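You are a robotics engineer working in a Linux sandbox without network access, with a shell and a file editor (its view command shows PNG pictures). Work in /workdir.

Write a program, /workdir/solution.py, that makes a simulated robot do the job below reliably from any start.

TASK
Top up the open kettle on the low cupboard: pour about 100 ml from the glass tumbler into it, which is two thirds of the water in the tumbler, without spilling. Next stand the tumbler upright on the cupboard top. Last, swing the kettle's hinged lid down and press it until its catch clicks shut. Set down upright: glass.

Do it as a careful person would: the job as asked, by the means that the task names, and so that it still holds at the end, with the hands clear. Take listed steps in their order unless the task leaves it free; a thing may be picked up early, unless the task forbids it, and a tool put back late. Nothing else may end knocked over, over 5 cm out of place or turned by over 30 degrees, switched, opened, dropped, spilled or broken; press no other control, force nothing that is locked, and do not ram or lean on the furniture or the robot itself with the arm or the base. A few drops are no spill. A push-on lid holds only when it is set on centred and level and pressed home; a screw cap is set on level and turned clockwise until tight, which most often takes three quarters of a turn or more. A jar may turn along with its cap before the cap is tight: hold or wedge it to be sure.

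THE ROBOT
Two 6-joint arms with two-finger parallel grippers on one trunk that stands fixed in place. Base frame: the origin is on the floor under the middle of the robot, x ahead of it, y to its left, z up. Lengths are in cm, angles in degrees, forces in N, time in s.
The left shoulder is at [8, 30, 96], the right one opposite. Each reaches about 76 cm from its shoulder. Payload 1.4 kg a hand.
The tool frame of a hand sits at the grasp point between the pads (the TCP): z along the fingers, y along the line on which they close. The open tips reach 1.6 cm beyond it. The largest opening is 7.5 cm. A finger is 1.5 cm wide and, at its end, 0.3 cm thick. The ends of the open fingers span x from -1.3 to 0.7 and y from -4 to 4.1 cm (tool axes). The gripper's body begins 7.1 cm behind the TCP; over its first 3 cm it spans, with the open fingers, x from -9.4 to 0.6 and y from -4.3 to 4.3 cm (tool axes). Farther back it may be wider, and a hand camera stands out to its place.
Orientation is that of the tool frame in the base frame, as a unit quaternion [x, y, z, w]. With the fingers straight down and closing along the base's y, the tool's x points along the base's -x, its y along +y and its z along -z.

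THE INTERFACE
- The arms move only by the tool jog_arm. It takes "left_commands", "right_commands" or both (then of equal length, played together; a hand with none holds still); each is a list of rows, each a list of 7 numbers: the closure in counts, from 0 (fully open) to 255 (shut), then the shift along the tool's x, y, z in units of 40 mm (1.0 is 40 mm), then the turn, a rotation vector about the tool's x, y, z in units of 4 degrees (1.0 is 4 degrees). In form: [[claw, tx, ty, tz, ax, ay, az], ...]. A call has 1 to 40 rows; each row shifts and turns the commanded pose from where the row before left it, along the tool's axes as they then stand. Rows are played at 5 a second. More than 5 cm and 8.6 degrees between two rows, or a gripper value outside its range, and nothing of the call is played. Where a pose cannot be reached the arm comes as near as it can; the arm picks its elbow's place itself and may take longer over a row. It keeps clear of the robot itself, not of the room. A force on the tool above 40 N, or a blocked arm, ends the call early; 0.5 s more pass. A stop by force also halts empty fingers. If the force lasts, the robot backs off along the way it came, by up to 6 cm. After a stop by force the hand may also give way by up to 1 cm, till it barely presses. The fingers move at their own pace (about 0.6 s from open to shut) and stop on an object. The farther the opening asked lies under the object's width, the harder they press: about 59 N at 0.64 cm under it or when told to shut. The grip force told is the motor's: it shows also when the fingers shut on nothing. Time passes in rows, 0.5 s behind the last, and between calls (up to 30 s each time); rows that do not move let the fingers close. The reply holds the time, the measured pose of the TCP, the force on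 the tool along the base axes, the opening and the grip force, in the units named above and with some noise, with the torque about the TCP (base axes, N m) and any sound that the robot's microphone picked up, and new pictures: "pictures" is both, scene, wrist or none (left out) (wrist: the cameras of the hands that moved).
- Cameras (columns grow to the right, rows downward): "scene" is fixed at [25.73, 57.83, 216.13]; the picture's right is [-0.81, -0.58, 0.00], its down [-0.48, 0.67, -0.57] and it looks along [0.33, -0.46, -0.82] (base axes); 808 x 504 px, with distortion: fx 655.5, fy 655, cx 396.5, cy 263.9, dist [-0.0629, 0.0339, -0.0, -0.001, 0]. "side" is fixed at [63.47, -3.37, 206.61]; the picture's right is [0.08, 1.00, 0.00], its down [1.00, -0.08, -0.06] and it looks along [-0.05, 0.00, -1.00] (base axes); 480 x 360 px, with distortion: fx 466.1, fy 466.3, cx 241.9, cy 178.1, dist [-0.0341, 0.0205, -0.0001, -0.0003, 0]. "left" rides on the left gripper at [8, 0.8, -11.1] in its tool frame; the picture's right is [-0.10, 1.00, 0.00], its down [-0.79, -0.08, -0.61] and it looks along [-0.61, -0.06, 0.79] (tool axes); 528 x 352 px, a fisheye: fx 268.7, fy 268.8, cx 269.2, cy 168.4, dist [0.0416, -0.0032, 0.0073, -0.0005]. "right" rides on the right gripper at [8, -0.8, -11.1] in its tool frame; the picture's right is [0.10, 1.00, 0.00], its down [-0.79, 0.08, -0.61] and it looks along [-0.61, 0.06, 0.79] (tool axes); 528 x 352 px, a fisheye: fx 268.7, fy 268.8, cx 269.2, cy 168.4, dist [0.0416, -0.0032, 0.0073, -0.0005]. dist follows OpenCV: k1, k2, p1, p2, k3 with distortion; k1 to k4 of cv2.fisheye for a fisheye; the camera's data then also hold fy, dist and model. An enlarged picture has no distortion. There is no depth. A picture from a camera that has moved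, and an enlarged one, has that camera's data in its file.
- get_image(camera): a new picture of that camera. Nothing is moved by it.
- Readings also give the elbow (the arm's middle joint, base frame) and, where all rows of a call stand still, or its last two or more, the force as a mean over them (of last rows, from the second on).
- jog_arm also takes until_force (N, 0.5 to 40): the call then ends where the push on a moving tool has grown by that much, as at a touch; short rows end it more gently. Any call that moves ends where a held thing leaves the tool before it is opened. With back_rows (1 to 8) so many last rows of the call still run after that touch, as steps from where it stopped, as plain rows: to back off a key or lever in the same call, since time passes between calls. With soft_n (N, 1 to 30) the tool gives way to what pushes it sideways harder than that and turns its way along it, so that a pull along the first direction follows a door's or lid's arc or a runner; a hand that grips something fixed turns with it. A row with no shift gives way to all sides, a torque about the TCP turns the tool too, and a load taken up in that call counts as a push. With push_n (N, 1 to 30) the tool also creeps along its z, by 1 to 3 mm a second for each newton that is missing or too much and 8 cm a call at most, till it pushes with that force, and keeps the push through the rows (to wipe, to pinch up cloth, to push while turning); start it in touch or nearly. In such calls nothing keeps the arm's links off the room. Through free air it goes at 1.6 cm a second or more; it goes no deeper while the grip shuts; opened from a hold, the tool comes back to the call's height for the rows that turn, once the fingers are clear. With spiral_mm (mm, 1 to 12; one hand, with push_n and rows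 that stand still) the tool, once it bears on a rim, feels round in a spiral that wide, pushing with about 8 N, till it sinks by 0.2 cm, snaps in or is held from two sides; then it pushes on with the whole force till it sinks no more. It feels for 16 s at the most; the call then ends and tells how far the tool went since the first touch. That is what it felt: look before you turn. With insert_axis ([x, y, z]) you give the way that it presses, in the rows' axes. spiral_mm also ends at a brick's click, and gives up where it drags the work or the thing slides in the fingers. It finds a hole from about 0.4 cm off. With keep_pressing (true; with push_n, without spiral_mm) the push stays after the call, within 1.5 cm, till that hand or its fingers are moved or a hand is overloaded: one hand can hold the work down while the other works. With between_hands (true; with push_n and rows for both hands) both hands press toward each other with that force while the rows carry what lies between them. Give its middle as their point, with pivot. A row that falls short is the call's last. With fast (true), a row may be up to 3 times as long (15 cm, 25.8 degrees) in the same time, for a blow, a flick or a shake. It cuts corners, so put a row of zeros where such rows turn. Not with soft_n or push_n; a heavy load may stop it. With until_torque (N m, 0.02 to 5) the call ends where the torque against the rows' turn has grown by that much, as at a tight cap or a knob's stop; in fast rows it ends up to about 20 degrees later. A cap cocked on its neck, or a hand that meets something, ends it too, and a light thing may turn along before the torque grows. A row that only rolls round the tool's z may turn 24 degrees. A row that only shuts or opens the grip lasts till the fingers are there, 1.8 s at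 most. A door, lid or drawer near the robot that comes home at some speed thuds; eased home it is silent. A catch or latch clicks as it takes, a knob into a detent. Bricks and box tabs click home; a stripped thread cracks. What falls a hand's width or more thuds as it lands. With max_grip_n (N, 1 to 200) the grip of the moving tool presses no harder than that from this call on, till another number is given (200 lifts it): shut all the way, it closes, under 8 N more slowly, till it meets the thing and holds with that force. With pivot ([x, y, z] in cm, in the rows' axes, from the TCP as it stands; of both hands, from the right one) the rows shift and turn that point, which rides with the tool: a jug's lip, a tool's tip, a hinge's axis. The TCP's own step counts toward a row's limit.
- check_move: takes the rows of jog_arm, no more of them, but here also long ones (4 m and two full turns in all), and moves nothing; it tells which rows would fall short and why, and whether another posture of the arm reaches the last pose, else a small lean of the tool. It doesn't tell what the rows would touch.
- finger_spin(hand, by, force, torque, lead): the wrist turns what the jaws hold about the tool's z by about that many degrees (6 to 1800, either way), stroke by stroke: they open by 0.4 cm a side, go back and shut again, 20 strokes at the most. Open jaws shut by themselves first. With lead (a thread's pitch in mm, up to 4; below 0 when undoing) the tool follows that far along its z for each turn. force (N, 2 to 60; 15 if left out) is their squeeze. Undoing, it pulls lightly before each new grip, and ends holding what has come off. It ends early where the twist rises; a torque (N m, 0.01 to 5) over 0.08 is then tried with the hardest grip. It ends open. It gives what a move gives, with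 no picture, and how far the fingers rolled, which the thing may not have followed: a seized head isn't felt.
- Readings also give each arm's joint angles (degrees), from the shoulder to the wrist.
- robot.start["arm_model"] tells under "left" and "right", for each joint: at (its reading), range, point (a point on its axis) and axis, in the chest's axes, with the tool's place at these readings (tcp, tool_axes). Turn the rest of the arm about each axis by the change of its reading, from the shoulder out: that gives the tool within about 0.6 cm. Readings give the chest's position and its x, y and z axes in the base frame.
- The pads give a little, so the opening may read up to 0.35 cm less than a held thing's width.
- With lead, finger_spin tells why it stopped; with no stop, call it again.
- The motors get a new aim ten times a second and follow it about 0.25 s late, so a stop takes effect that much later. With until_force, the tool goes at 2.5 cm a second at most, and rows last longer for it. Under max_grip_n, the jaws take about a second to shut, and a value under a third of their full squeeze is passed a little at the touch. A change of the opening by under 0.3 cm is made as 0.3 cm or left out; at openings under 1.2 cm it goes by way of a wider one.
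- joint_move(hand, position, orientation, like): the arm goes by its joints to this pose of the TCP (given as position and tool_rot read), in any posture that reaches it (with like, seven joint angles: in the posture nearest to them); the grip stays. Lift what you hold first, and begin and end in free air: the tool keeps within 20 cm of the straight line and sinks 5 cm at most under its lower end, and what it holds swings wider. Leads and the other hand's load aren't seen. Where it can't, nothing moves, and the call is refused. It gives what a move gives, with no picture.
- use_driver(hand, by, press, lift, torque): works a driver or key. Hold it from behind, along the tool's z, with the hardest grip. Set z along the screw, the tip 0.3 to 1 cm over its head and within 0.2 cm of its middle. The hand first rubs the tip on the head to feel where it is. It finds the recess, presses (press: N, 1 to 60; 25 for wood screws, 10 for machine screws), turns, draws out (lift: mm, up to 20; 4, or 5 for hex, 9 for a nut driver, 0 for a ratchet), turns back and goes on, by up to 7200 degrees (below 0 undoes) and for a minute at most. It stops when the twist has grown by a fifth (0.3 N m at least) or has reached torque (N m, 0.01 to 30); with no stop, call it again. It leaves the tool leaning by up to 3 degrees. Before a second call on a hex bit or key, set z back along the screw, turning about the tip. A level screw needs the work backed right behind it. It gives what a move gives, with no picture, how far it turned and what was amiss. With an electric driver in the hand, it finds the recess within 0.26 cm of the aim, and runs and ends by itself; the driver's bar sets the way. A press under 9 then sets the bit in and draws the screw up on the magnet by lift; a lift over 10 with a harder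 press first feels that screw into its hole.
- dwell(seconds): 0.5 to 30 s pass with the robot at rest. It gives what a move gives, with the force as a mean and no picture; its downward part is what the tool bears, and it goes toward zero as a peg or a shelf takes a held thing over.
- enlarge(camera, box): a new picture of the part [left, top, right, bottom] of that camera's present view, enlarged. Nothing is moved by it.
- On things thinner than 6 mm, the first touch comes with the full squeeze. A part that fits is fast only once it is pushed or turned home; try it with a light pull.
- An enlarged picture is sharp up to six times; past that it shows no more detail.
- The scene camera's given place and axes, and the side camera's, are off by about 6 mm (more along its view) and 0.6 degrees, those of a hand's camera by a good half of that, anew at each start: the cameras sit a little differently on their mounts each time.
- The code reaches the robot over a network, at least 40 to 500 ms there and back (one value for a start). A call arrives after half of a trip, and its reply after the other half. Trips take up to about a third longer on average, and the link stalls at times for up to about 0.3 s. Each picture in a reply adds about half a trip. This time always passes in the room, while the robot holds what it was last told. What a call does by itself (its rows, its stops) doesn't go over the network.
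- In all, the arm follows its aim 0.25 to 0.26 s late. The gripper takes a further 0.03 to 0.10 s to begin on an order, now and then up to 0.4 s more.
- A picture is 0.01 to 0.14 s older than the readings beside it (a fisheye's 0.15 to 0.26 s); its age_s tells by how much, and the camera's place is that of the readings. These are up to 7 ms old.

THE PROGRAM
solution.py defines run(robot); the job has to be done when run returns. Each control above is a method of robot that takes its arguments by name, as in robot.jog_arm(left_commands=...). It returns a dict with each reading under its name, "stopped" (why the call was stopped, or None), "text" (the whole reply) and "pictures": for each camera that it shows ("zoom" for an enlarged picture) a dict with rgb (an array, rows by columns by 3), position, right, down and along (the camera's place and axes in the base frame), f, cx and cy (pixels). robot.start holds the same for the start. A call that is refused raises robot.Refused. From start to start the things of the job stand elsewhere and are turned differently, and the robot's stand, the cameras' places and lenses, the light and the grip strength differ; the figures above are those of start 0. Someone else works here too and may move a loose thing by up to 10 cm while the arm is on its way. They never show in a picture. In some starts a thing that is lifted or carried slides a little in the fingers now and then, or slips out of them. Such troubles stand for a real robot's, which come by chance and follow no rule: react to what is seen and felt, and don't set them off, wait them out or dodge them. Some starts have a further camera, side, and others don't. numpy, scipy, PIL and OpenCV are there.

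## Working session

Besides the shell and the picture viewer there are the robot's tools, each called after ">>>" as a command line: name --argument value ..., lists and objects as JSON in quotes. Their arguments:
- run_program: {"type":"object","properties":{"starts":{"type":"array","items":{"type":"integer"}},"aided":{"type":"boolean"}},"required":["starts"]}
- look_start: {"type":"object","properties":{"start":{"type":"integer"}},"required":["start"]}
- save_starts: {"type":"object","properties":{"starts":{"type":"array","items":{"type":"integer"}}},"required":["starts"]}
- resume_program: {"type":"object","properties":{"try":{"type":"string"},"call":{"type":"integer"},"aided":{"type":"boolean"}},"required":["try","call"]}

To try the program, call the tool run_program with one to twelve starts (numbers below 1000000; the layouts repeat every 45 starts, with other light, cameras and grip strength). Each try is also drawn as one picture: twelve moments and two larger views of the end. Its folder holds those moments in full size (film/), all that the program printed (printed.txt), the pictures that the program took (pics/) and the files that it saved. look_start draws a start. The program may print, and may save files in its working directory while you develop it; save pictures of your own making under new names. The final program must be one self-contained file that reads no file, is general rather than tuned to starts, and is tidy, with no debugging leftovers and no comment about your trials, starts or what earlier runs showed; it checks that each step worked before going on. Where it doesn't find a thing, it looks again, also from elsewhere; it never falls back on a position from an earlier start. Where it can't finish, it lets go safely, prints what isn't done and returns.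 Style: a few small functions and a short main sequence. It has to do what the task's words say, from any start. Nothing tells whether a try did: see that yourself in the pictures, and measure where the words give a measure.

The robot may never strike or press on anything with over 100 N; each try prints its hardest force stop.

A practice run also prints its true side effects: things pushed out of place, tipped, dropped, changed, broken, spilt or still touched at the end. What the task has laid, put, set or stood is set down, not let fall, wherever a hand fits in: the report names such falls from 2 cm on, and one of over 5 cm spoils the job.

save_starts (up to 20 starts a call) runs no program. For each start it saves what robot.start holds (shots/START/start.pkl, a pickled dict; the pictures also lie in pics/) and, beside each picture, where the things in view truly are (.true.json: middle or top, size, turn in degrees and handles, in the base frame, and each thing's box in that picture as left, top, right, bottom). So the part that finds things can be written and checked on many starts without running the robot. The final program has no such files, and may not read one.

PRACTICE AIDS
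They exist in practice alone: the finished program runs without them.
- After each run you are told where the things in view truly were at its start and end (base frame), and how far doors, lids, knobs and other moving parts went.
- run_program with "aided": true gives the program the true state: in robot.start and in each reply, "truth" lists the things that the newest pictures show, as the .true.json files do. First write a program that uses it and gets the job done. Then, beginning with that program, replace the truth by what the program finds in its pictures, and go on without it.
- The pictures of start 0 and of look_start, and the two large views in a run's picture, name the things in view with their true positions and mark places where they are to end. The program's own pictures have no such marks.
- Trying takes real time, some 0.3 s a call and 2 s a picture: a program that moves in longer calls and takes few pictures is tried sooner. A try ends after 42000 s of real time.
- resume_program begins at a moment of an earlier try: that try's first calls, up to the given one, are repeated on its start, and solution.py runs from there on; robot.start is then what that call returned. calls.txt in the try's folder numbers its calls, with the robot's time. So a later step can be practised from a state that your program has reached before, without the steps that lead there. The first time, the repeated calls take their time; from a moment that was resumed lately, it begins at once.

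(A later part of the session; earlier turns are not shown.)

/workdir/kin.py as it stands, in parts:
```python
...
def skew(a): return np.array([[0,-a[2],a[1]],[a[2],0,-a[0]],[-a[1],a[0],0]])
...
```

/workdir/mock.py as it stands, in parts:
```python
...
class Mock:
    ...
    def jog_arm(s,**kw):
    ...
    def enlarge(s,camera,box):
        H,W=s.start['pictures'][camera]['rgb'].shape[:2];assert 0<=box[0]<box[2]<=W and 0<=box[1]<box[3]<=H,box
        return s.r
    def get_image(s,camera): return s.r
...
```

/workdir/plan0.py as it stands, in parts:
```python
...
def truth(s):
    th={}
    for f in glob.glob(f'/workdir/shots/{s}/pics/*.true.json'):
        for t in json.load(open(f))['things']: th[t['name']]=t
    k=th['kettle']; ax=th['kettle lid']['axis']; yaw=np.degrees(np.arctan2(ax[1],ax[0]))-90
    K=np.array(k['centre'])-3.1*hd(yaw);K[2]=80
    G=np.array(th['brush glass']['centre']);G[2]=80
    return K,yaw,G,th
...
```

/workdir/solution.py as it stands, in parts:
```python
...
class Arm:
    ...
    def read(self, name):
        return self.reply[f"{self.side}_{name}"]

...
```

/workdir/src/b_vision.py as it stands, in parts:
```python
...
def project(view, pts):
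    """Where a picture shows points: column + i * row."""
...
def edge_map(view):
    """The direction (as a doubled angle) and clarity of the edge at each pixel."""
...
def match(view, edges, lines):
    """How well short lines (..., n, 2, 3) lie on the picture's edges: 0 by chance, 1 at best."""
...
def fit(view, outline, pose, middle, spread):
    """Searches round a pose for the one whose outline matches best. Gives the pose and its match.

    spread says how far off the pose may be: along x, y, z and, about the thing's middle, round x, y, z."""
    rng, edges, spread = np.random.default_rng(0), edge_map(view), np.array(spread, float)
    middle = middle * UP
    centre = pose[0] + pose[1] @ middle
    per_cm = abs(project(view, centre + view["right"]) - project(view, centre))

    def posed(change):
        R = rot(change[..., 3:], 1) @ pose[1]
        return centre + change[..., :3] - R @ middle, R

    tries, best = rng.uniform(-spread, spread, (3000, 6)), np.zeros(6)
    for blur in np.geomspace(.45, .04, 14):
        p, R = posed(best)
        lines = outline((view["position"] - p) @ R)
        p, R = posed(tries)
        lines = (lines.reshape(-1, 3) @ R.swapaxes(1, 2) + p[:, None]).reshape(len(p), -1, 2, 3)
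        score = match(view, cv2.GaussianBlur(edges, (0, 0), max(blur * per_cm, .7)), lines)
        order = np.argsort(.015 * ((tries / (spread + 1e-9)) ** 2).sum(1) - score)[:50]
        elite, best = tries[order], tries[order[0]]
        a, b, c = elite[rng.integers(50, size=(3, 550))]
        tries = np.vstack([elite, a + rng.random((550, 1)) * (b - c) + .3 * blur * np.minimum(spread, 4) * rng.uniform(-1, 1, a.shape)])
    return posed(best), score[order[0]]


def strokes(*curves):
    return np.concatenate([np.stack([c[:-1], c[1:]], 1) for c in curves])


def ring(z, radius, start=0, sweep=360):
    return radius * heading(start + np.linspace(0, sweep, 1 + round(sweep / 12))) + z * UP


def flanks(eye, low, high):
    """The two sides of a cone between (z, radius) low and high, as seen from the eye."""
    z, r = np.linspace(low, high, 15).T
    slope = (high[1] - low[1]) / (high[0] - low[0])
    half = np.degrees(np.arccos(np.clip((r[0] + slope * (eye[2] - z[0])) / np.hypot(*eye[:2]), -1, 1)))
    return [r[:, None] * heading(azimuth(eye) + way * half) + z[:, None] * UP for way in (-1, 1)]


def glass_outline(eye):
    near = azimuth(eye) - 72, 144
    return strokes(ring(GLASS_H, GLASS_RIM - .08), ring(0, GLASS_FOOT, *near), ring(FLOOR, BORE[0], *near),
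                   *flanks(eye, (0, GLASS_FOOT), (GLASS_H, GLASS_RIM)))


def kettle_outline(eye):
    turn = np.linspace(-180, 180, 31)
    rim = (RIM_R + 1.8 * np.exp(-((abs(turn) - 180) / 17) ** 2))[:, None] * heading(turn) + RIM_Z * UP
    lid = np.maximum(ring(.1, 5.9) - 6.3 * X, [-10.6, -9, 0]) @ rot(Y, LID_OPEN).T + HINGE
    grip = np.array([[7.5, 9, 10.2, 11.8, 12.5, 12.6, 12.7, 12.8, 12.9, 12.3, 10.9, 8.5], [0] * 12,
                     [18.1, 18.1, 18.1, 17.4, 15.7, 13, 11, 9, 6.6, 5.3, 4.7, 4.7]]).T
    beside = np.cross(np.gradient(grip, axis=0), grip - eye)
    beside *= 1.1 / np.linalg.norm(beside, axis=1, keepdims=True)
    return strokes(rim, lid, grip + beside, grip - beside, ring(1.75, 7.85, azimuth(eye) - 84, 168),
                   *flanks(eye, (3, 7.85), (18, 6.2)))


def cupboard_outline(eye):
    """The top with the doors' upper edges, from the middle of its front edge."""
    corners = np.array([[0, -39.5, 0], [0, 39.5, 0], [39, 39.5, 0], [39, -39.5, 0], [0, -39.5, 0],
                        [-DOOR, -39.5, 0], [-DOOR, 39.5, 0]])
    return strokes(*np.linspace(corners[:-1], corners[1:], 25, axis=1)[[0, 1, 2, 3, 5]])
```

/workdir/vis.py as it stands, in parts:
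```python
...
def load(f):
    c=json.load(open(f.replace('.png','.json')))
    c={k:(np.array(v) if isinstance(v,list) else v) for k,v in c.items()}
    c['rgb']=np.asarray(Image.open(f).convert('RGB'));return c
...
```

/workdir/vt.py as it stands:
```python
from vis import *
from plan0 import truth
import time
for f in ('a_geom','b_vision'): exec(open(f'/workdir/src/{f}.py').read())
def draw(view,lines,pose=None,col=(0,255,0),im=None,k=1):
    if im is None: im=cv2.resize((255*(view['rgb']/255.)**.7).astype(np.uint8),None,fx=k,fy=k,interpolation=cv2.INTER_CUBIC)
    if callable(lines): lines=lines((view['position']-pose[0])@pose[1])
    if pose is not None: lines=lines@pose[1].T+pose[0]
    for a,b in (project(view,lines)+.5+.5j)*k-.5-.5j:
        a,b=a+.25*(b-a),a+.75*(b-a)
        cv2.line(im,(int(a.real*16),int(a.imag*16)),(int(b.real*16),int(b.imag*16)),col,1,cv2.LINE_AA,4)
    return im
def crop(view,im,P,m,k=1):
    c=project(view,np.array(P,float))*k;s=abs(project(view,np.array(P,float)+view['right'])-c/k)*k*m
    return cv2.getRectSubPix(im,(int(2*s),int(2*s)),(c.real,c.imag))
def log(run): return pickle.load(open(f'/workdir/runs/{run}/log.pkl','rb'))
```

View /workdir/pics/m.png

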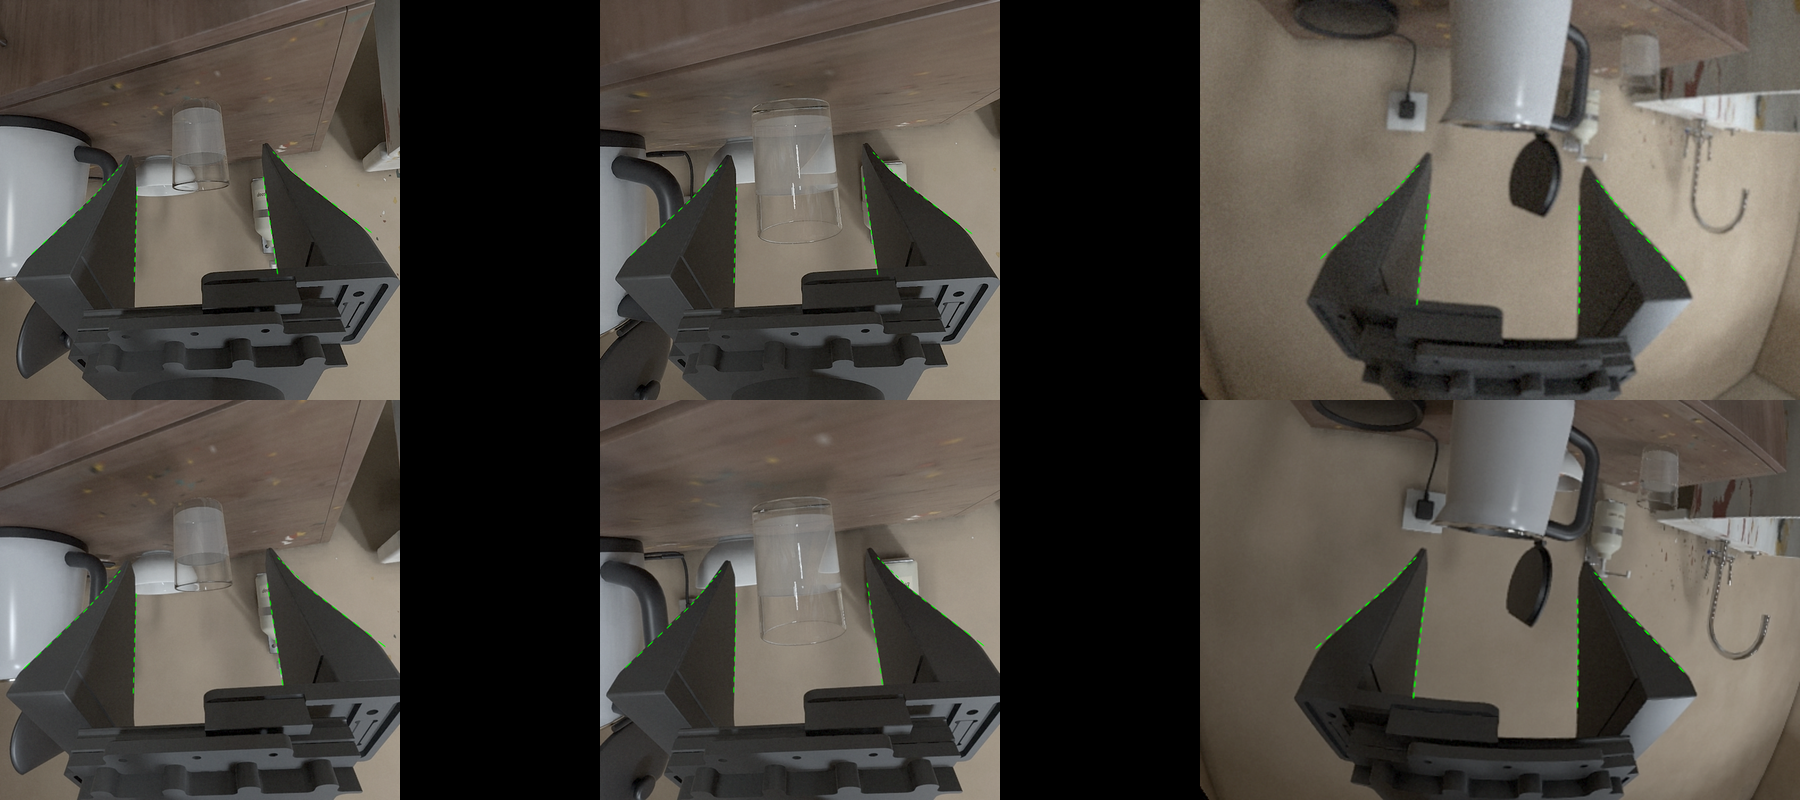

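```bash
cd /workdir; cat > src/a_geom.py <<'E'
"""Pours 100 ml from the tumbler into the kettle, stands the tumbler down and shuts the kettle's lid.

The left hand brings the tumbler to the cupboard's front edge. There the right hand can take it low and
level, with its camera hanging in front of the doors, which is the hold that reaches over the kettle.
Lengths are in cm and angles in degrees. A pose is (position, rotation matrix).
"""
from itertools import product

import cv2
import numpy as np
from scipy.spatial.transform import Rotation as Rot

X, Y, UP = np.eye(3)
TOP, DOOR = 80.0, 1.9                                   # the cupboard: height, thickness of its doors
GLASS_H, GLASS_FOOT, GLASS_RIM = 10.0, 3.03, 3.44       # the tumbler: height and outer radii
FLOOR, BORE, GLASS_WEIGHT = 1.04, (2.93, 3.22), 2.2     # its inside, and its weight when empty (N)
RIM_Z, RIM_R = 19.6, 6.0                                # the kettle, whose x axis points to its handle
HINGE, LID_OPEN = np.array([6.2, 0, 19.9]), 82
WANTED_ML = 100


class Stuck(Exception):
    """A step did not work."""


# ---------------------------------------------------------------- geometry
def rot(axis, deg):
    return Rot.from_rotvec(np.radians(deg) * np.asarray(axis, float)).as_matrix()


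def turn_between(R0, R1):
    return Rot.from_matrix(R1 @ R0.T).as_rotvec(degrees=True)


def heading(deg):
    a = np.radians(deg)
    return np.stack([np.cos(a), np.sin(a), 0 * a], -1)


def azimuth(v):
    return np.degrees(np.arctan2(v[1], v[0]))


def aim(az, pitch):
    """Tool axes with the fingers toward az, pitched down, and the jaws level."""
    return rot(UP, az) @ rot(Y, pitch + 90)


def between(a, b, shares):
    turn = turn_between(a[1], b[1])
    return [(a[0] + s * (b[0] - a[0]), rot(turn, s) @ a[1]) for s in shares]


def water_ml(level, tilt=0):
    """Water in the tumbler up to a level on its axis or, when it is tilted, on its lower side."""
    z = np.linspace(FLOOR, GLASS_H, 300)
    r = np.interp(z, [FLOOR, GLASS_H], BORE)
    depth = (level - z) / max(np.tan(np.radians(tilt)), 1e-3) - BORE[1]
    half = np.arccos(np.clip(-depth / r, -1, 1))
    return np.mean(r ** 2 * (half - np.sin(2 * half) / 2)) * (GLASS_H - FLOOR)


def tilt_keeping(ml):
    """The tilt at which the tumbler holds just that much."""
    tilts = np.arange(88, 20, -1)
    return np.interp(ml, [water_ml(GLASS_H, t) for t in tilts], tilts)


def hand_hull(opening):
    """Points on the fingers, body, wrist and camera, in tool axes."""
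    pts = []
    for z, back, thick in ((1.6, -.7, .3), (0, -2.1, .7), (-2, -3.9, 1.2), (-4, -5.7, 2.1), (-6, -9.4, 3.4), (-9, -9.4, 3.4)):
        wide = opening / 2 + np.array([0, thick])
        pts += [[x, y, z] for x in np.linspace(back, .8, 5) for y in (*wide, *-wide)]
    pts += [[x, y, z] for x in (-9.4, -4.5, .9) for y in (-4.6, -1.5, 1.5, 4.6) for z in (-7.1, -11.5)]
    for z in (-16, -20, -24):
        pts += list(4.3 * heading(np.arange(0, 360, 60)) + [-4.5, 0, z])
    pts += [[x, y, z] for x in (4, 7, 10) for y in (-2, 2) for z in (-11, -14)]
    return np.array(pts)


GLASS_HULL = np.vstack([np.interp(z, [0, GLASS_H], [GLASS_FOOT, GLASS_RIM]) * heading(np.arange(0, 360, 30)) + z * UP
                        for z in np.linspace(0, GLASS_H, 6)])


def both(a, b):
    """Distance from the overlap of two shapes, given the distance from each."""
    return np.hypot(np.maximum(a, 0), np.maximum(b, 0)) + np.minimum(np.maximum(a, b), 0)


def kettle_gap(pts, kettle, with_lid=True):
    """Least distance of points (..., n, 3) from the kettle."""
    def ball(centre, radius):
        return np.linalg.norm(p - centre, axis=-1) - radius

    p = (pts - kettle[0]) @ kettle[1]
    x, y, z = np.moveaxis(p, -1, 0)
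    body = both(np.hypot(x, y) - np.interp(z, [3, RIM_Z], [7.8, RIM_R]), z - RIM_Z)
    handle = both(abs(y) - 1.2, both(abs(x - 10) - 4.1, z - 19.2))
    spout, switch = ball([-6.6, 0, 18.5], 1.4), ball([5.5, -9.6, 2.2], 2.2)
    lid = both(np.hypot(y, z - 26) - RIM_R, abs((p - [5.4, 0, 26]) @ [.99, 0, .14]) - .8)
    knob = ball([7.2, 0, 27.4], 1.4)
    return np.min([body, handle, spout, switch] + [lid, knob] * with_lid, 0).min(-1)


def cupboard_gap(pts, front):
    """Least distance of points (..., n, 3) from the cupboard and its door handles."""
    x, y, z = np.moveaxis(pts - front, -1, 0)
    return np.minimum(both(-DOOR - x, z), both(both(-6.4 - x, abs(y) - 5.6), z + 5)).min(-1)


def linkage(shoulder, p, R):
    """For tool poses: the arm's three pitch joints, their axis, and the reach (cm) that it has to spare."""
    upper, fore = 26.4, 25.2
    z = R[..., 2]
    wrist = p + R @ [-4.55, 0, -16.55] - shoulder
    out = wrist * [1, 1, 0] / np.hypot(wrist[..., :1], wrist[..., 1:2])
    axis = np.cross(UP, out)

    def leaning(angle):
        return np.sin(angle)[..., None] * out + np.cos(angle)[..., None] * UP

    lean = np.arctan2((z * out).sum(-1), z[..., 2])
    arm = wrist - 2 * out - 7.4 * leaning(lean)
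    span = np.linalg.norm(arm, axis=-1)
    bend = np.arccos(np.clip((span ** 2 - upper ** 2 - fore ** 2) / (2 * upper * fore), -1, 1))
    lift = np.arctan2((arm * out).sum(-1), arm[..., 2]) - np.arctan2(fore * np.sin(bend), upper + fore * np.cos(bend))
    pitch = np.degrees(lean - lift - bend) - 13.8
    yaw = np.degrees(np.arcsin(np.clip((z * axis).sum(-1), -1, 1)))
    roll = np.degrees(np.arccos(np.clip((R[..., 0] * leaning(lean + np.pi / 2)).sum(-1), -1, 1)))
    spare = np.min([upper + fore - span, (88 - abs(pitch)) / 5, (80 - abs(yaw)) / 5, (118 - roll) / 5], 0)
    return shoulder + 2 * out + np.array([arm, upper * leaning(lift), 0 * arm]), axis, spare
E
python3 - <<'E'
s=open('/workdir/src/b_vision.py').read()
a=s.index('def glass_outline');b=s.index('def kettle_outline');c=s.index('def cupboard_outline')
s=s[:a]+'''def waterline(level):
    return ring(level, np.interp(level, [FLOOR, GLASS_H], BORE))


def glass_outline(eye, level=None):
    near = azimuth(eye) - 72, 144
    foot = ring(0, GLASS_FOOT, *near) if eye[2] > 0 else ring(0, GLASS_FOOT - .1)
    return strokes(ring(GLASS_H, GLASS_RIM - .08), foot, ring(FLOOR, BORE[0], *near),
                   *flanks(eye, (0, GLASS_FOOT), (GLASS_H, GLASS_RIM)), *[waterline(level)] if level else [])


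'''+s[b:c].replace("def kettle_outline(eye):","def kettle_outline(eye, lid_angle=LID_OPEN):").replace("rot(Y, LID_OPEN)","rot(Y, lid_angle)")+'''def cupboard_outline(eye):
    """The top, the doors and their handles, from the middle of the top's front edge."""
    ends = [((0, 0, 0), (0, 40, 0)), ((-DOOR, 0, 0), (-DOOR, 40, 0)), ((-DOOR, 40, 0), (30, 40, 0)),
            ((-DOOR, 0, 0), (-DOOR, 0, -20)), ((-DOOR, 40, 0), (-DOOR, 40, -20)), ((-5.6, 4.6, -5), (-5.6, 4.6, -20))]
    half = strokes(*[np.linspace(a, b, 16) for a, b in ends])
    return np.vstack([half, half * [1, -1, 1]])


def finger_outline(eye):
    inner = np.linspace([-1.2, 3.75, .9], [-4.2, 3.75, -3.8], 12)
    outer = np.linspace([[.5, 4.1, .7], [.5, 4.9, -2.1]], [[.5, 4.9, -2.1], [.5, 6.3, -5.3]], 8, axis=1)
    half = strokes(inner, *outer)
    return np.vstack([half, half * [1, -1, 1]])


def water_level(view, glass):
    """The height of the water's surface in a tumbler whose pose in the picture is known."""
    edges, levels = cv2.GaussianBlur(edge_map(view), (0, 0), 1), np.arange(FLOOR + .5, GLASS_H - 1, .03)
    rings = np.array([strokes(waterline(level)) for level in levels])
    return levels[np.argmax(match(view, edges, rings @ glass[1].T + glass[0]))]


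def zoom(robot, camera, view, centre, size):
    """An enlarged picture of a box in the room, or None where the camera's view does not hold it."""
    at = project(view, centre + np.array(list(product((-.5, .5), repeat=3))) * size)
    height, width = view["rgb"].shape[:2]
    box = np.clip([at.real.min(), at.imag.min(), at.real.max(), at.imag.max()], 0, [width - 1, height - 1] * 2)
    if min(box[2:] - box[:2]) < 30:
        return None
    return robot.enlarge(camera=camera, box=[int(b) for b in box])["pictures"]["zoom"]
'''
open('/workdir/src/b_vision.py','w').write(s)
E
cat > src/c_arm.py <<'E'


# ---------------------------------------------------------------- moving
class Arm:
    """One arm, moved to tool poses in the room. Its command leads the goal by as much as it gives way."""

    STIFFNESS = 10, 80, 80      # of the wrist, elbow and shoulder, N m / rad

    def __init__(self, robot, side):
        self.robot, self.side, self.reply = robot, side, robot.start
        way = 1 if side == "left" else -1
        self.shoulder = np.array(robot.start["chest position"]) + [6, 30 * way, 0]
        self.rest = np.array([26., 36 * way, 88]), aim(15 * way, 70)
        self.claw = 0
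        self.load = 0               # downward force on the tool, N
        self.held = None            # the tumbler's pose in tool axes
        self.skew = np.eye(3)       # turns the tool's axes as read into its true ones
        self.mount = None           # where its camera sees the TCP, in tool axes
        self.trim = np.zeros(6)     # what friction adds to the lead
        self.goal = self.command = self.reading()

    def reading(self):
        return np.array(self.reply[self.side + "_position"]), Rot.from_quat(self.reply[self.side + "_tool_rot"]).as_matrix()

    def pose(self):
        p, R = self.reading()
        return p, self.skew @ R

    def led(self, p, R):
        """The command under which the loaded arm comes to rest at p, R."""
        R = self.skew.T @ R
        joints, axis, _ = linkage(self.shoulder, p, R)
        for joint, lever, stiffness in zip(joints, (p - joints) @ np.cross(axis, UP) / 100, self.STIFFNESS):
            turn = rot(axis, -np.degrees(self.load * lever / stiffness))
            p, R = joint + turn @ (p - joint), turn @ R
        return p + self.trim[:3], rot(self.trim[3:], 1) @ R

    def play(self, commands, **options):
        """Steps through the commands, five a second."""
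        for first in range(0, len(commands), 40):
            rows = []
            for p, R in commands[first:first + 40]:
                p0, R0 = self.command
                rows.append([self.claw, *map(float, np.r_[(p - p0) @ R0, turn_between(R0, R) @ R0] / 4)])
                self.command = p, R
            self.reply = self.robot.jog_arm(**{self.side + "_commands": rows}, **options)
            if self.reply["stopped"]:
                self.command, self.goal = self.reading(), self.pose()
                raise Stuck(f"the {self.side} arm was stopped: {self.reply['stopped']}")

    def move(self, p, R, speed=12, spin=25):
        """Eases along a straight line to p, R."""
        self.goal = p, R
        end = self.led(p, R)
        far, turn = np.linalg.norm(end[0] - self.command[0]), np.linalg.norm(turn_between(self.command[1], end[1]))
        n = 2 + int(5 * max(far / speed, turn / spin))
        self.play(between(self.command, end, (1 - np.cos(np.pi * np.arange(1, n + 1) / n)) / 2))

    def settle(self, within=.2):
        """Makes up for friction until the arm reads its goal."""
        for _ in range(5):
            p, R = self.pose()
            miss = np.r_[self.goal[0] - p, turn_between(R, self.goal[1])]
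            if np.linalg.norm(miss[:3]) < within and np.linalg.norm(miss[3:]) < 4 * within:
                break
            self.trim += .8 * miss
            self.move(*self.goal, speed=4, spin=8)

    def grip(self, claw):
        self.claw = claw
        self.play([self.command] * 5)

    def has_glass(self):
        return 6 < self.reply[self.side + "_grip_width"] < 7.1

    def hull(self):
        hand = hand_hull(0 if self.claw and self.held is None else 7.5)
        return hand if self.held is None else np.vstack([hand, GLASS_HULL @ self.held[1].T + self.held[0]])

    def picture(self, box=None):
        """The hand camera's picture, with the camera placed where it truly sits on the hand."""
        if box:
            view = self.robot.enlarge(camera=self.side, box=box)["pictures"]["zoom"]
        else:
            view = self.robot.get_image(camera=self.side)["pictures"][self.side]
        p, R = self.reading()
        if self.mount is None:
            self.mount = (fit(view, finger_outline, (p, R), 0, [1.3, 1.3, 1.3, 0, 0, 0])[0][0] - p) @ R
        axes = {name: self.skew @ view[name] for name in ("right", "down", "along")}
        return {**view, **axes, "position": p + self.skew @ (view["position"] - R @ self.mount - p)}

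    def level_by(self, seen, trust):
        """Corrects the tool's axes by an upright thing that was seen at a pose; gives the thing's pose."""
        p, turn = self.reading()[0], np.degrees(np.cross(seen[1][:, 2], UP))
        self.skew = rot(turn, trust) @ self.skew
        middle = p + rot(turn, trust) @ (seen[0] + seen[1] @ (seen[2] * UP) - p)
        return middle - seen[2] * UP, rot(turn, 1) @ seen[1]
E
python3 -c "
exec(open('src/a_geom.py').read())
print([round(water_ml(l)) for l in (3,6.3,6.5,6.9,10)],[round(tilt_keeping(m),1) for m in (168,155,148,70,60,55,50,45,40)])
import pickle
L=pickle.load(open('runs/010_start1/log.pkl','rb'));print(L[3][2]['text']);print(L[3][2].keys());print(L[2][2].keys())
"
```

```text
[54, 150, 156, 168, 265] [np.float64(44.5), np.float64(48.2), np.float64(50.0), np.float64(66.3), np.float64(68.5), np.float64(69.6), np.float64(70.8), np.float64(72.0), np.float64(73.2)]
3.36 times; it has an f, cx and cy of its own
dict_keys(['stopped', 'text', '3.36 times; it has an f, cx and cy of its own', 'truth', 'pictures'])
dict_keys(['stopped', 'text', 'time', 'left_position', 'left_tool_rot', 'left_contact_force', 'left_ft_torque', 'left_grip_width', 'left_gripper_force', 'left_joint angles', 'left_elbow', 'right_position', 'right_tool_rot', 'right_contact_force', 'right_ft_torque', 'right_grip_width', 'right_gripper_force', 'right_joint angles', 'right_elbow', "left joints allow a turn about the tool's z of", 'chest position', 'chest axes', 'truth', 'pictures'])
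```

```bash
cd /workdir; python3 - <<'E'
s=open('/workdir/src/c_arm.py').read()
a=s.index('    def level_by')
s=s[:a]+'''    def look(self, view, outline, pose, middle, spread, least):
        """Finds an upright thing in a picture of this hand, and corrects the tool's axes by how it leans there."""
        (foot, R), score = fit(view, outline, pose, middle, spread)
        note("look", self.side, score, foot + R @ (middle * UP) - pose[0] - middle * UP, np.degrees(R[:2, 2]))  #DEV
        if score < least:
            return None
        p, lean = self.reading()[0], np.degrees(np.cross(R[:, 2], UP))
        self.skew = rot(lean, .8) @ self.skew
        return p + rot(lean, .8) @ (foot + R @ (middle * UP) - p) - middle * UP, rot(lean, 1) @ R
'''
open('/workdir/src/c_arm.py','w').write(s)
s=open('/workdir/src/b_vision.py').read()
s=s.replace('''        R = rot(change[..., 3:], 1) @ pose[1]
        return centre + change[..., :3] - R @ middle, R''','''        R = pose[1] @ rot(change[..., 3:], 1)
        return centre + change[..., :3] @ pose[1].T - R @ middle, R''')
s=s.replace("may be: along x, y, z and, about the thing's middle, round x, y, z.","may be: along the thing's own axes and, about its middle, round them.")
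open('/workdir/src/b_vision.py','w').write(s)
E
cat > src/d_room.py <<'E'


# ---------------------------------------------------------------- the room
class Room:
    """Where the kettle, the tumbler and the cupboard's front edge are."""

    WORK = np.array([67, 3, 88]), np.array([40, 66, 16])
    LOOKOUTS = ([38, 26, 106], -25), ([44, 40, 104], -45)

    def __init__(self, robot, scout):
        self.robot, self.scout = robot, scout
        self.error = np.zeros(3)        # of the scene camera
        self.kettle = self.glass = self.front = self.level = None

    def cameras(self):
        yield from (name for name in ("scene", "side") if name in self.robot.start["pictures"])
        for spot, az in self.LOOKOUTS:
            self.scout.move(np.array(spot, float), aim(az, 60))
            yield self.scout.side
        self.scout.move(*self.scout.rest)

    def picture(self, camera, centre, size):
        by_hand = camera == self.scout.side
        view = zoom(self.robot, camera, self.scout.picture() if by_hand else self.robot.start["pictures"][camera], centre, size)
        return view and {**view, "position": view["position"] - self.error * (camera == "scene")}

    def check(self, camera, outline, pose, height):
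        """Looks closely for a thing near a pose; gives its pose and its match, and the picture."""
        view = self.picture(camera, pose[0] + height / 2 * UP, np.array([.7, .7, .8]) * height + 6)
        if view is None:
            return pose, 0, None
        sway = np.array([0, 0, 2, 4, 4, 0]) * (camera == self.scout.side)
        return *fit(view, outline, pose, height / 2, sway + [3, 3, 0, 0, 0, 8]), view

    def search(self, name, outline, height, last, guesses, spread):
        """Looks where a thing last stood, then all over the cupboard with one camera after the other."""
        for camera in self.cameras():
            found = self.check(camera, outline, last, height) if last else (None, 0)
            if found[1] < .42 and (view := self.picture(camera, *self.WORK)):
                sway = np.array([0, 0, 2, 3, 3, 0]) * (camera == self.scout.side)
                fits = sorted((fit(view, outline, guess, height / 2, sway + spread) for guess in guesses), key=lambda f: -f[1])
                found = max((self.check(camera, outline, pose, height) for pose, _ in fits[:3]), key=lambda f: f[1])
            note("search", name, camera, found[1], found[0] and found[0][0])  #DEV
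            if found[1] > .42:
                if camera == self.scout.side:
                    self.scout.move(*self.scout.rest)
                return found
        raise Stuck(f"the {name} was not found")

    def find_kettle(self):
        guesses = [(np.array([66, -8, TOP]), rot(UP, yaw)) for yaw in range(0, 360, 20)]
        (foot, R), _, _ = self.search("kettle", kettle_outline, 30, self.kettle, guesses, [20, 20, 0, 0, 0, 12])
        self.kettle = np.r_[foot[:2], TOP], rot(UP, azimuth(R[:, 0]))

    def find_glass(self):
        guesses = [(np.array([x, y, TOP]), np.eye(3)) for x in (54, 66, 78) for y in range(-6, 40, 12)]
        last = None if self.glass is None else (self.glass, np.eye(3))
        pose, _, view = self.search("tumbler", glass_outline, GLASS_H, last, guesses, [7, 7, 0, 0, 0, 0])
        self.glass, self.level = np.r_[pose[0][:2], TOP], water_level(view, pose)

    def find_front(self):
        for camera in self.cameras():
            if view := self.picture(camera, np.array([55, -3, 72]), np.array([16, 80, 16])):
                fits = [fit(view, cupboard_outline, (np.array([x, -5, TOP]), np.eye(3)), 0, [4, 16, 0, 0, 0, 1])
                        for x in range(45, 70, 5)]
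                (self.front, _), score = max(fits, key=lambda f: f[1])
                note("front", camera, score, self.front, np.array(sorted(f[1] for f in fits)))  #DEV
                if score > .2:
                    return
        raise Stuck("the cupboard's edge was not found")

    def correct(self, error):
        """Takes an error out of all that the scene camera has shown."""
        self.error, self.front, self.glass = self.error + error, self.front - error, self.glass - error
        self.kettle = self.kettle[0] - error, self.kettle[1]


# ---------------------------------------------------------------- planning
def leeway(arm, room, poses, hull, with_lid=True):
    """For each tool pose, the least of its clearance and its spare reach."""
    p, R = map(np.array, zip(*poses))
    pts = p[:, None] + hull @ R.swapaxes(1, 2)
    return np.min([kettle_gap(pts, room.kettle, with_lid), cupboard_gap(pts[:, :len(OPEN_HAND)], room.front),
                   linkage(arm.shoulder, p, R)[2]], 0)


def travel(arm, room, p, R):
    """Moves to a pose, drawing back toward the robot as far as is needed to get round the kettle."""
    def stops(x):
        return [arm.goal, *[(np.minimum(q, [x, 99, 199]), turned) for q, turned in (arm.goal, (p, R))], (p, R)]

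    def cost(way):
        total = 0
        for a, b in zip(way, way[1:]):
            tight = np.maximum(3.5 - leeway(arm, room, between(a, b, np.linspace(0, 1, 12)), arm.hull()), 0)
            total += np.linalg.norm(b[0] - a[0]) * (1 + 10 * np.mean(tight ** 2))
        return total

    for q, turned in min((stops(room.kettle[0][0] - back) for back in (-99, *range(8, 32, 4))), key=cost)[1:]:
        if np.linalg.norm(q - arm.goal[0]) + np.linalg.norm(turned - arm.goal[1]) > .01:
            arm.move(q, turned)


def holding(glass, held):
    """The tool pose that puts the held tumbler at a pose."""
    R = glass[1] @ held[1].T
    return glass[0] - R @ held[0], R


def hold(height, pitch, back=0):
    """The tumbler's pose in tool axes when the fingers take it at that height."""
    R = aim(0, pitch).T
    return R @ [back, 0, -height], R


def best_approach(arm, room, spot, low):
    """The roomiest way to take the tumbler at a spot: its leeway, its direction and the hand's pitch going in."""
    def rated(az, pitch):
        holds = [hold(5.5, pitch), hold(6, pitch, 8)] + [hold(LOW_GRIP + up, 0) for up in (0, 8, 15, 21)] * low
        room_left = leeway(arm, room, [holding((spot, rot(UP, az)), h) for h in holds], OPEN_HAND).min()
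        return min(room_left, 2.5) - .03 * (30 - pitch) - .004 * abs(az - outward), az, pitch

    outward = azimuth(spot - arm.shoulder)
    return max(rated(outward + off, pitch) for off in range(-42, 25, 6) for pitch in ((30, 24, 18) if low else (30, 26)))


def handover_spot(left, right, room):
    """The place by the front edge that suits both hands best, and the left hand's direction there."""
    def rated(y):
        spot = np.array([room.front[0] + 4.6, y, TOP])
        giving, az, _ = best_approach(left, room, spot, False)
        carried = np.linspace(room.glass, spot, 8)[1:, None] + GLASS_HULL
        worst = min(giving, best_approach(right, room, spot, True)[0], kettle_gap(carried, room.kettle).min() - 1.5)
        return worst + .05 * min(kettle_gap(spot + GLASS_HULL, room.kettle), 6), spot, az

    return max((rated(room.kettle[0][1] + y) for y in range(13, 38, 2)), key=lambda r: r[0])[1:]


def pouring(room, held, way, tilt, rise=0):
    """The tool pose for a tilt. way: the tumbler's side that pours, the direction, the lip's place over the opening."""
    side, toward, lip = way
    R, full = (rot(UP, toward) @ rot(Y, t) @ rot(UP, -side) for t in (tilt, 68))
    pivot = room.kettle[0] + (RIM_Z + rise) * UP + rot(UP, toward) @ lip
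    pivot -= full @ (GLASS_RIM * heading(side) + (GLASS_H - LOW_GRIP) * UP)
    return holding((pivot - LOW_GRIP * R[:, 2], R), held)


def best_pour(arm, room):
    def rated(way):
        side, _, lip = way
        room_left = leeway(arm, room, [pouring(room, arm.held, way, t) for t in (20, 35, 52, 74)], hull).min()
        return min(room_left, 1.8) - .2 * lip[2] - .15 * abs(lip[1]) - .1 * abs(lip[0] - LIP) - .02 * abs(abs(side) - SIDE)

    def reaches(way):
        return linkage(arm.shoulder, *pouring(room, arm.held, way, 74))[2] > -1

    hull = arm.hull()
    ways = [way for way in product((-75, -60, -45, 45, 60, 75), range(-180, 180, 10), [(-1, 0, 4)]) if reaches(way)]
    lips = list(product((-2.5, -1, .5), (-2, -1, 0, 1, 2), (3.5, 4.5, 5.5)))
    best = sorted(ways, key=rated)[-12:]
    return max(((side, toward, lip) for side, toward, _ in best for lip in lips), key=rated)


def on_lid(kettle, way, angle, off):
    """The tool pose that has the fingertips beside the lid's knob, so far off its outer face."""
    side, az, pitch = way
    R = aim(az, pitch)
    return kettle[0] + kettle[1] @ (HINGE + rot(Y, angle) @ [-8, 3.1 * side, off]) - 1.3 * R[:, 2], R


def best_push(arms, room):
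    def rated(choice):
        arm, way = choice
        start = leeway(arm, room, [on_lid(room.kettle, way, LID_OPEN, 6)], hand_hull(0))
        swing = leeway(arm, room, [on_lid(room.kettle, way, a, 1.5) for a in (80, 55, 25, 0)], hand_hull(0)[20:], False)
        knob = kettle[0] + kettle[1] @ [-1.3, 0, 22]
        p, R = on_lid(kettle, way, 0, 1.2)
        beside = np.linalg.norm(p + hand_hull(0) @ R.T - knob, axis=1).min() - .5
        return min(start.min(), swing.min(), beside, 2) + .02 * way[2] - .003 * abs(way[1] - azimuth(kettle[0] - arm.shoulder))

    kettle = room.kettle
    return max(((arm, (side, azimuth(kettle[0] - arm.shoulder) + off, pitch)) for arm in arms for side in (-1, 1)
                for off in range(-30, 31, 10) for pitch in range(10, 50, 5)), key=rated)
E
sed -i 's/^GLASS_HULL = /OPEN_HAND = hand_hull(7.5)\nGLASS_HULL = /; s/^WANTED_ML = 100/WANTED_ML = 100\nLOW_GRIP, SIDE, LIP = 3.5, 55, -1/' src/a_geom.py
sed -i 's/hand = hand_hull(0 if self.claw and self.held is None else 7.5)/hand = hand_hull(0) if self.claw and self.held is None else OPEN_HAND/' src/c_arm.py
cat > pt.py <<'E'
from vt import *
for f in ('c_arm','d_room'): exec(open(f'/workdir/src/{f}.py').read())
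import sys,types
from multiprocessing import Pool
def world(s):
    K,yaw,G,th=truth(s);st=pickle.load(open(f'/workdir/shots/{s}/start.pkl','rb'))
    C=np.array(th['kettle base']['centre'])+[-3.2-20.2,25.2,0] if 'kettle base' in th else np.array(th['low cupboard top']['top'])-[20.2,0,0];C[2]=80
    rb=types.SimpleNamespace(start=st);L,R=Arm(rb,'left'),Arm(rb,'right');room=Room(rb,L);room.kettle=K,rot(UP,yaw);room.glass=G;room.front=C
    return L,R,room,yaw
def one(s):
    L,R,room,yaw=world(s);t=time.time()
    a=best_approach(L,room,room.glass,False);d=best_approach(R,room,room.glass,True)
    S,az=handover_spot(L,R,room);b=best_approach(R,room,S,True)
    R.held=hold(3.5,0);w=best_pour(R,room);lw=leeway(R,room,[pouring(room,R.held,w,t) for t in (0,20,35,52,74)],R.hull())
    arm,pw=best_push((R,L),room)
    l2=[leeway(arm,room,[on_lid(room.kettle,pw,82,6)],hand_hull(0))[0],leeway(arm,room,[on_lid(room.kettle,pw,a,1.5) for a in (80,55,25,0)],hand_hull(0)[20:],False).min()]
    return f"{s} y{yaw:.0f} L{a[0]:.1f} d{d[0]:.0f} Sy{S[1]:.0f} R{b[0]:.1f},{b[1]:.0f},{b[2]} pour{w} {lw.round(1)} lid {arm.side[0]}{pw[0]},{pw[1]:.0f},{pw[2]} {l2[0]:.1f} {l2[1]:.1f} t{time.time()-t:.0f}"
if __name__=='__main__': print('\n'.join(Pool(2).map(one,list(map(int,sys.argv[1:])) or range(35))))
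E
OMP_NUM_THREADS=1 python3 pt.py 0 1 2 3 6 7 8 9 14 16 19 20 22 24 29 33
```

```text
0 y90 L2.3 d-2 Sy10 R2.5,25,30 pour(45, 60, (-2.5, 0, 3.5)) [1.2 2.2 1.8 1.8 2. ] lid r1,14,25 2.3 1.6 t1
1 y83 L2.5 d-2 Sy11 R2.4,20,30 pour(60, 60, (-2.5, 0, 4.5)) [1.8 2.  2.3 2.2 2.4] lid r1,28,30 1.7 1.8 t1
2 y-88 L2.5 d1 Sy13 R2.4,21,30 pour(-60, -60, (-2.5, 0, 4.5)) [1.9 2.4 2.3 2.2 1.9] lid r-1,25,30 3.2 1.8 t1
3 y88 L2.5 d2 Sy10 R2.4,22,30 pour(45, 60, (-2.5, 0, 3.5)) [1.2 2.2 1.8 1.8 2. ] lid r1,19,30 2.6 1.8 t1
6 y-183 L2.5 d-0 Sy10 R2.4,22,30 pour(60, 130, (-1, 2, 4.5)) [1.2 1.3 1.8 1.1 1.1] lid r1,19,40 3.1 2.0 t1
7 y-94 L2.5 d-3 Sy14 R1.3,25,18 pour(-60, -70, (-2.5, -1, 4.5)) [2.  2.4 1.8 1.7 2.4] lid r-1,24,30 3.2 1.8 t1
8 y88 L2.5 d-6 Sy11 R2.1,23,18 pour(60, 70, (-2.5, 0, 4.5)) [1.7 1.8 2.3 2.2 2.4] lid r1,19,10 2.3 1.2 t1
9 y74 L2.3 d-5 Sy14 R2.4,24,30 pour(45, 110, (-2.5, 0, 3.5)) [1.2 2.2 1.8 1.8 2. ] lid l1,-35,30 3.2 1.8 t1
14 y90 L2.5 d-8 Sy12 R1.1,12,18 pour(60, 80, (-2.5, 2, 4.5)) [2.  2.  2.5 2.5 2.2] lid l1,-28,10 3.3 1.2 t1
16 y90 L2.4 d-3 Sy11 R2.1,23,18 pour(60, 70, (-2.5, 0, 4.5)) [1.7 1.9 2.3 2.2 1.8] lid r1,17,10 2.3 1.2 t1
19 y-182 L2.3 d-6 Sy11 R2.5,26,30 pour(60, 120, (-2.5, 2, 4.5)) [2.1 2.2 1.9 1.3 1.3] lid r1,17,30 3.2 1.8 t1
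20 y-267 L2.3 d-6 Sy7 R2.5,20,30 pour(60, 70, (-2.5, 0, 4.5)) [1.9 2.1 2.3 2.2 2.4] lid r1,24,20 1.6 1.5 t1
22 y-79 L2.3 d-6 Sy14 R2.2,22,24 pour(-60, -60, (-2.5, 0, 4.5)) [1.7 1.8 2.3 2.2 2.4] lid r-1,25,30 3.2 1.8 t1
24 y85 L1.1 d-9 Sy16 R0.2,32,18 pour(60, 110, (-2.5, 0, 4.5)) [1.9 2.2 2.3 2.2 2. ] lid l1,-28,25 2.9 1.6 t1
29 y-257 L2.5 d2 Sy20 R2.2,22,24 pour(60, 130, (-2.5, 0, 4.5)) [1.9 2.3 2.3 2.2 2. ] lid r1,35,35 1.8 1.9 t1
33 y90 L2.5 d2 Sy16 R2.4,26,30 pour(45, 60, (-2.5, 0, 3.5)) [1.2 2.2 1.8 1.8 2. ] lid l1,-32,30 3.2 1.8 t1
```

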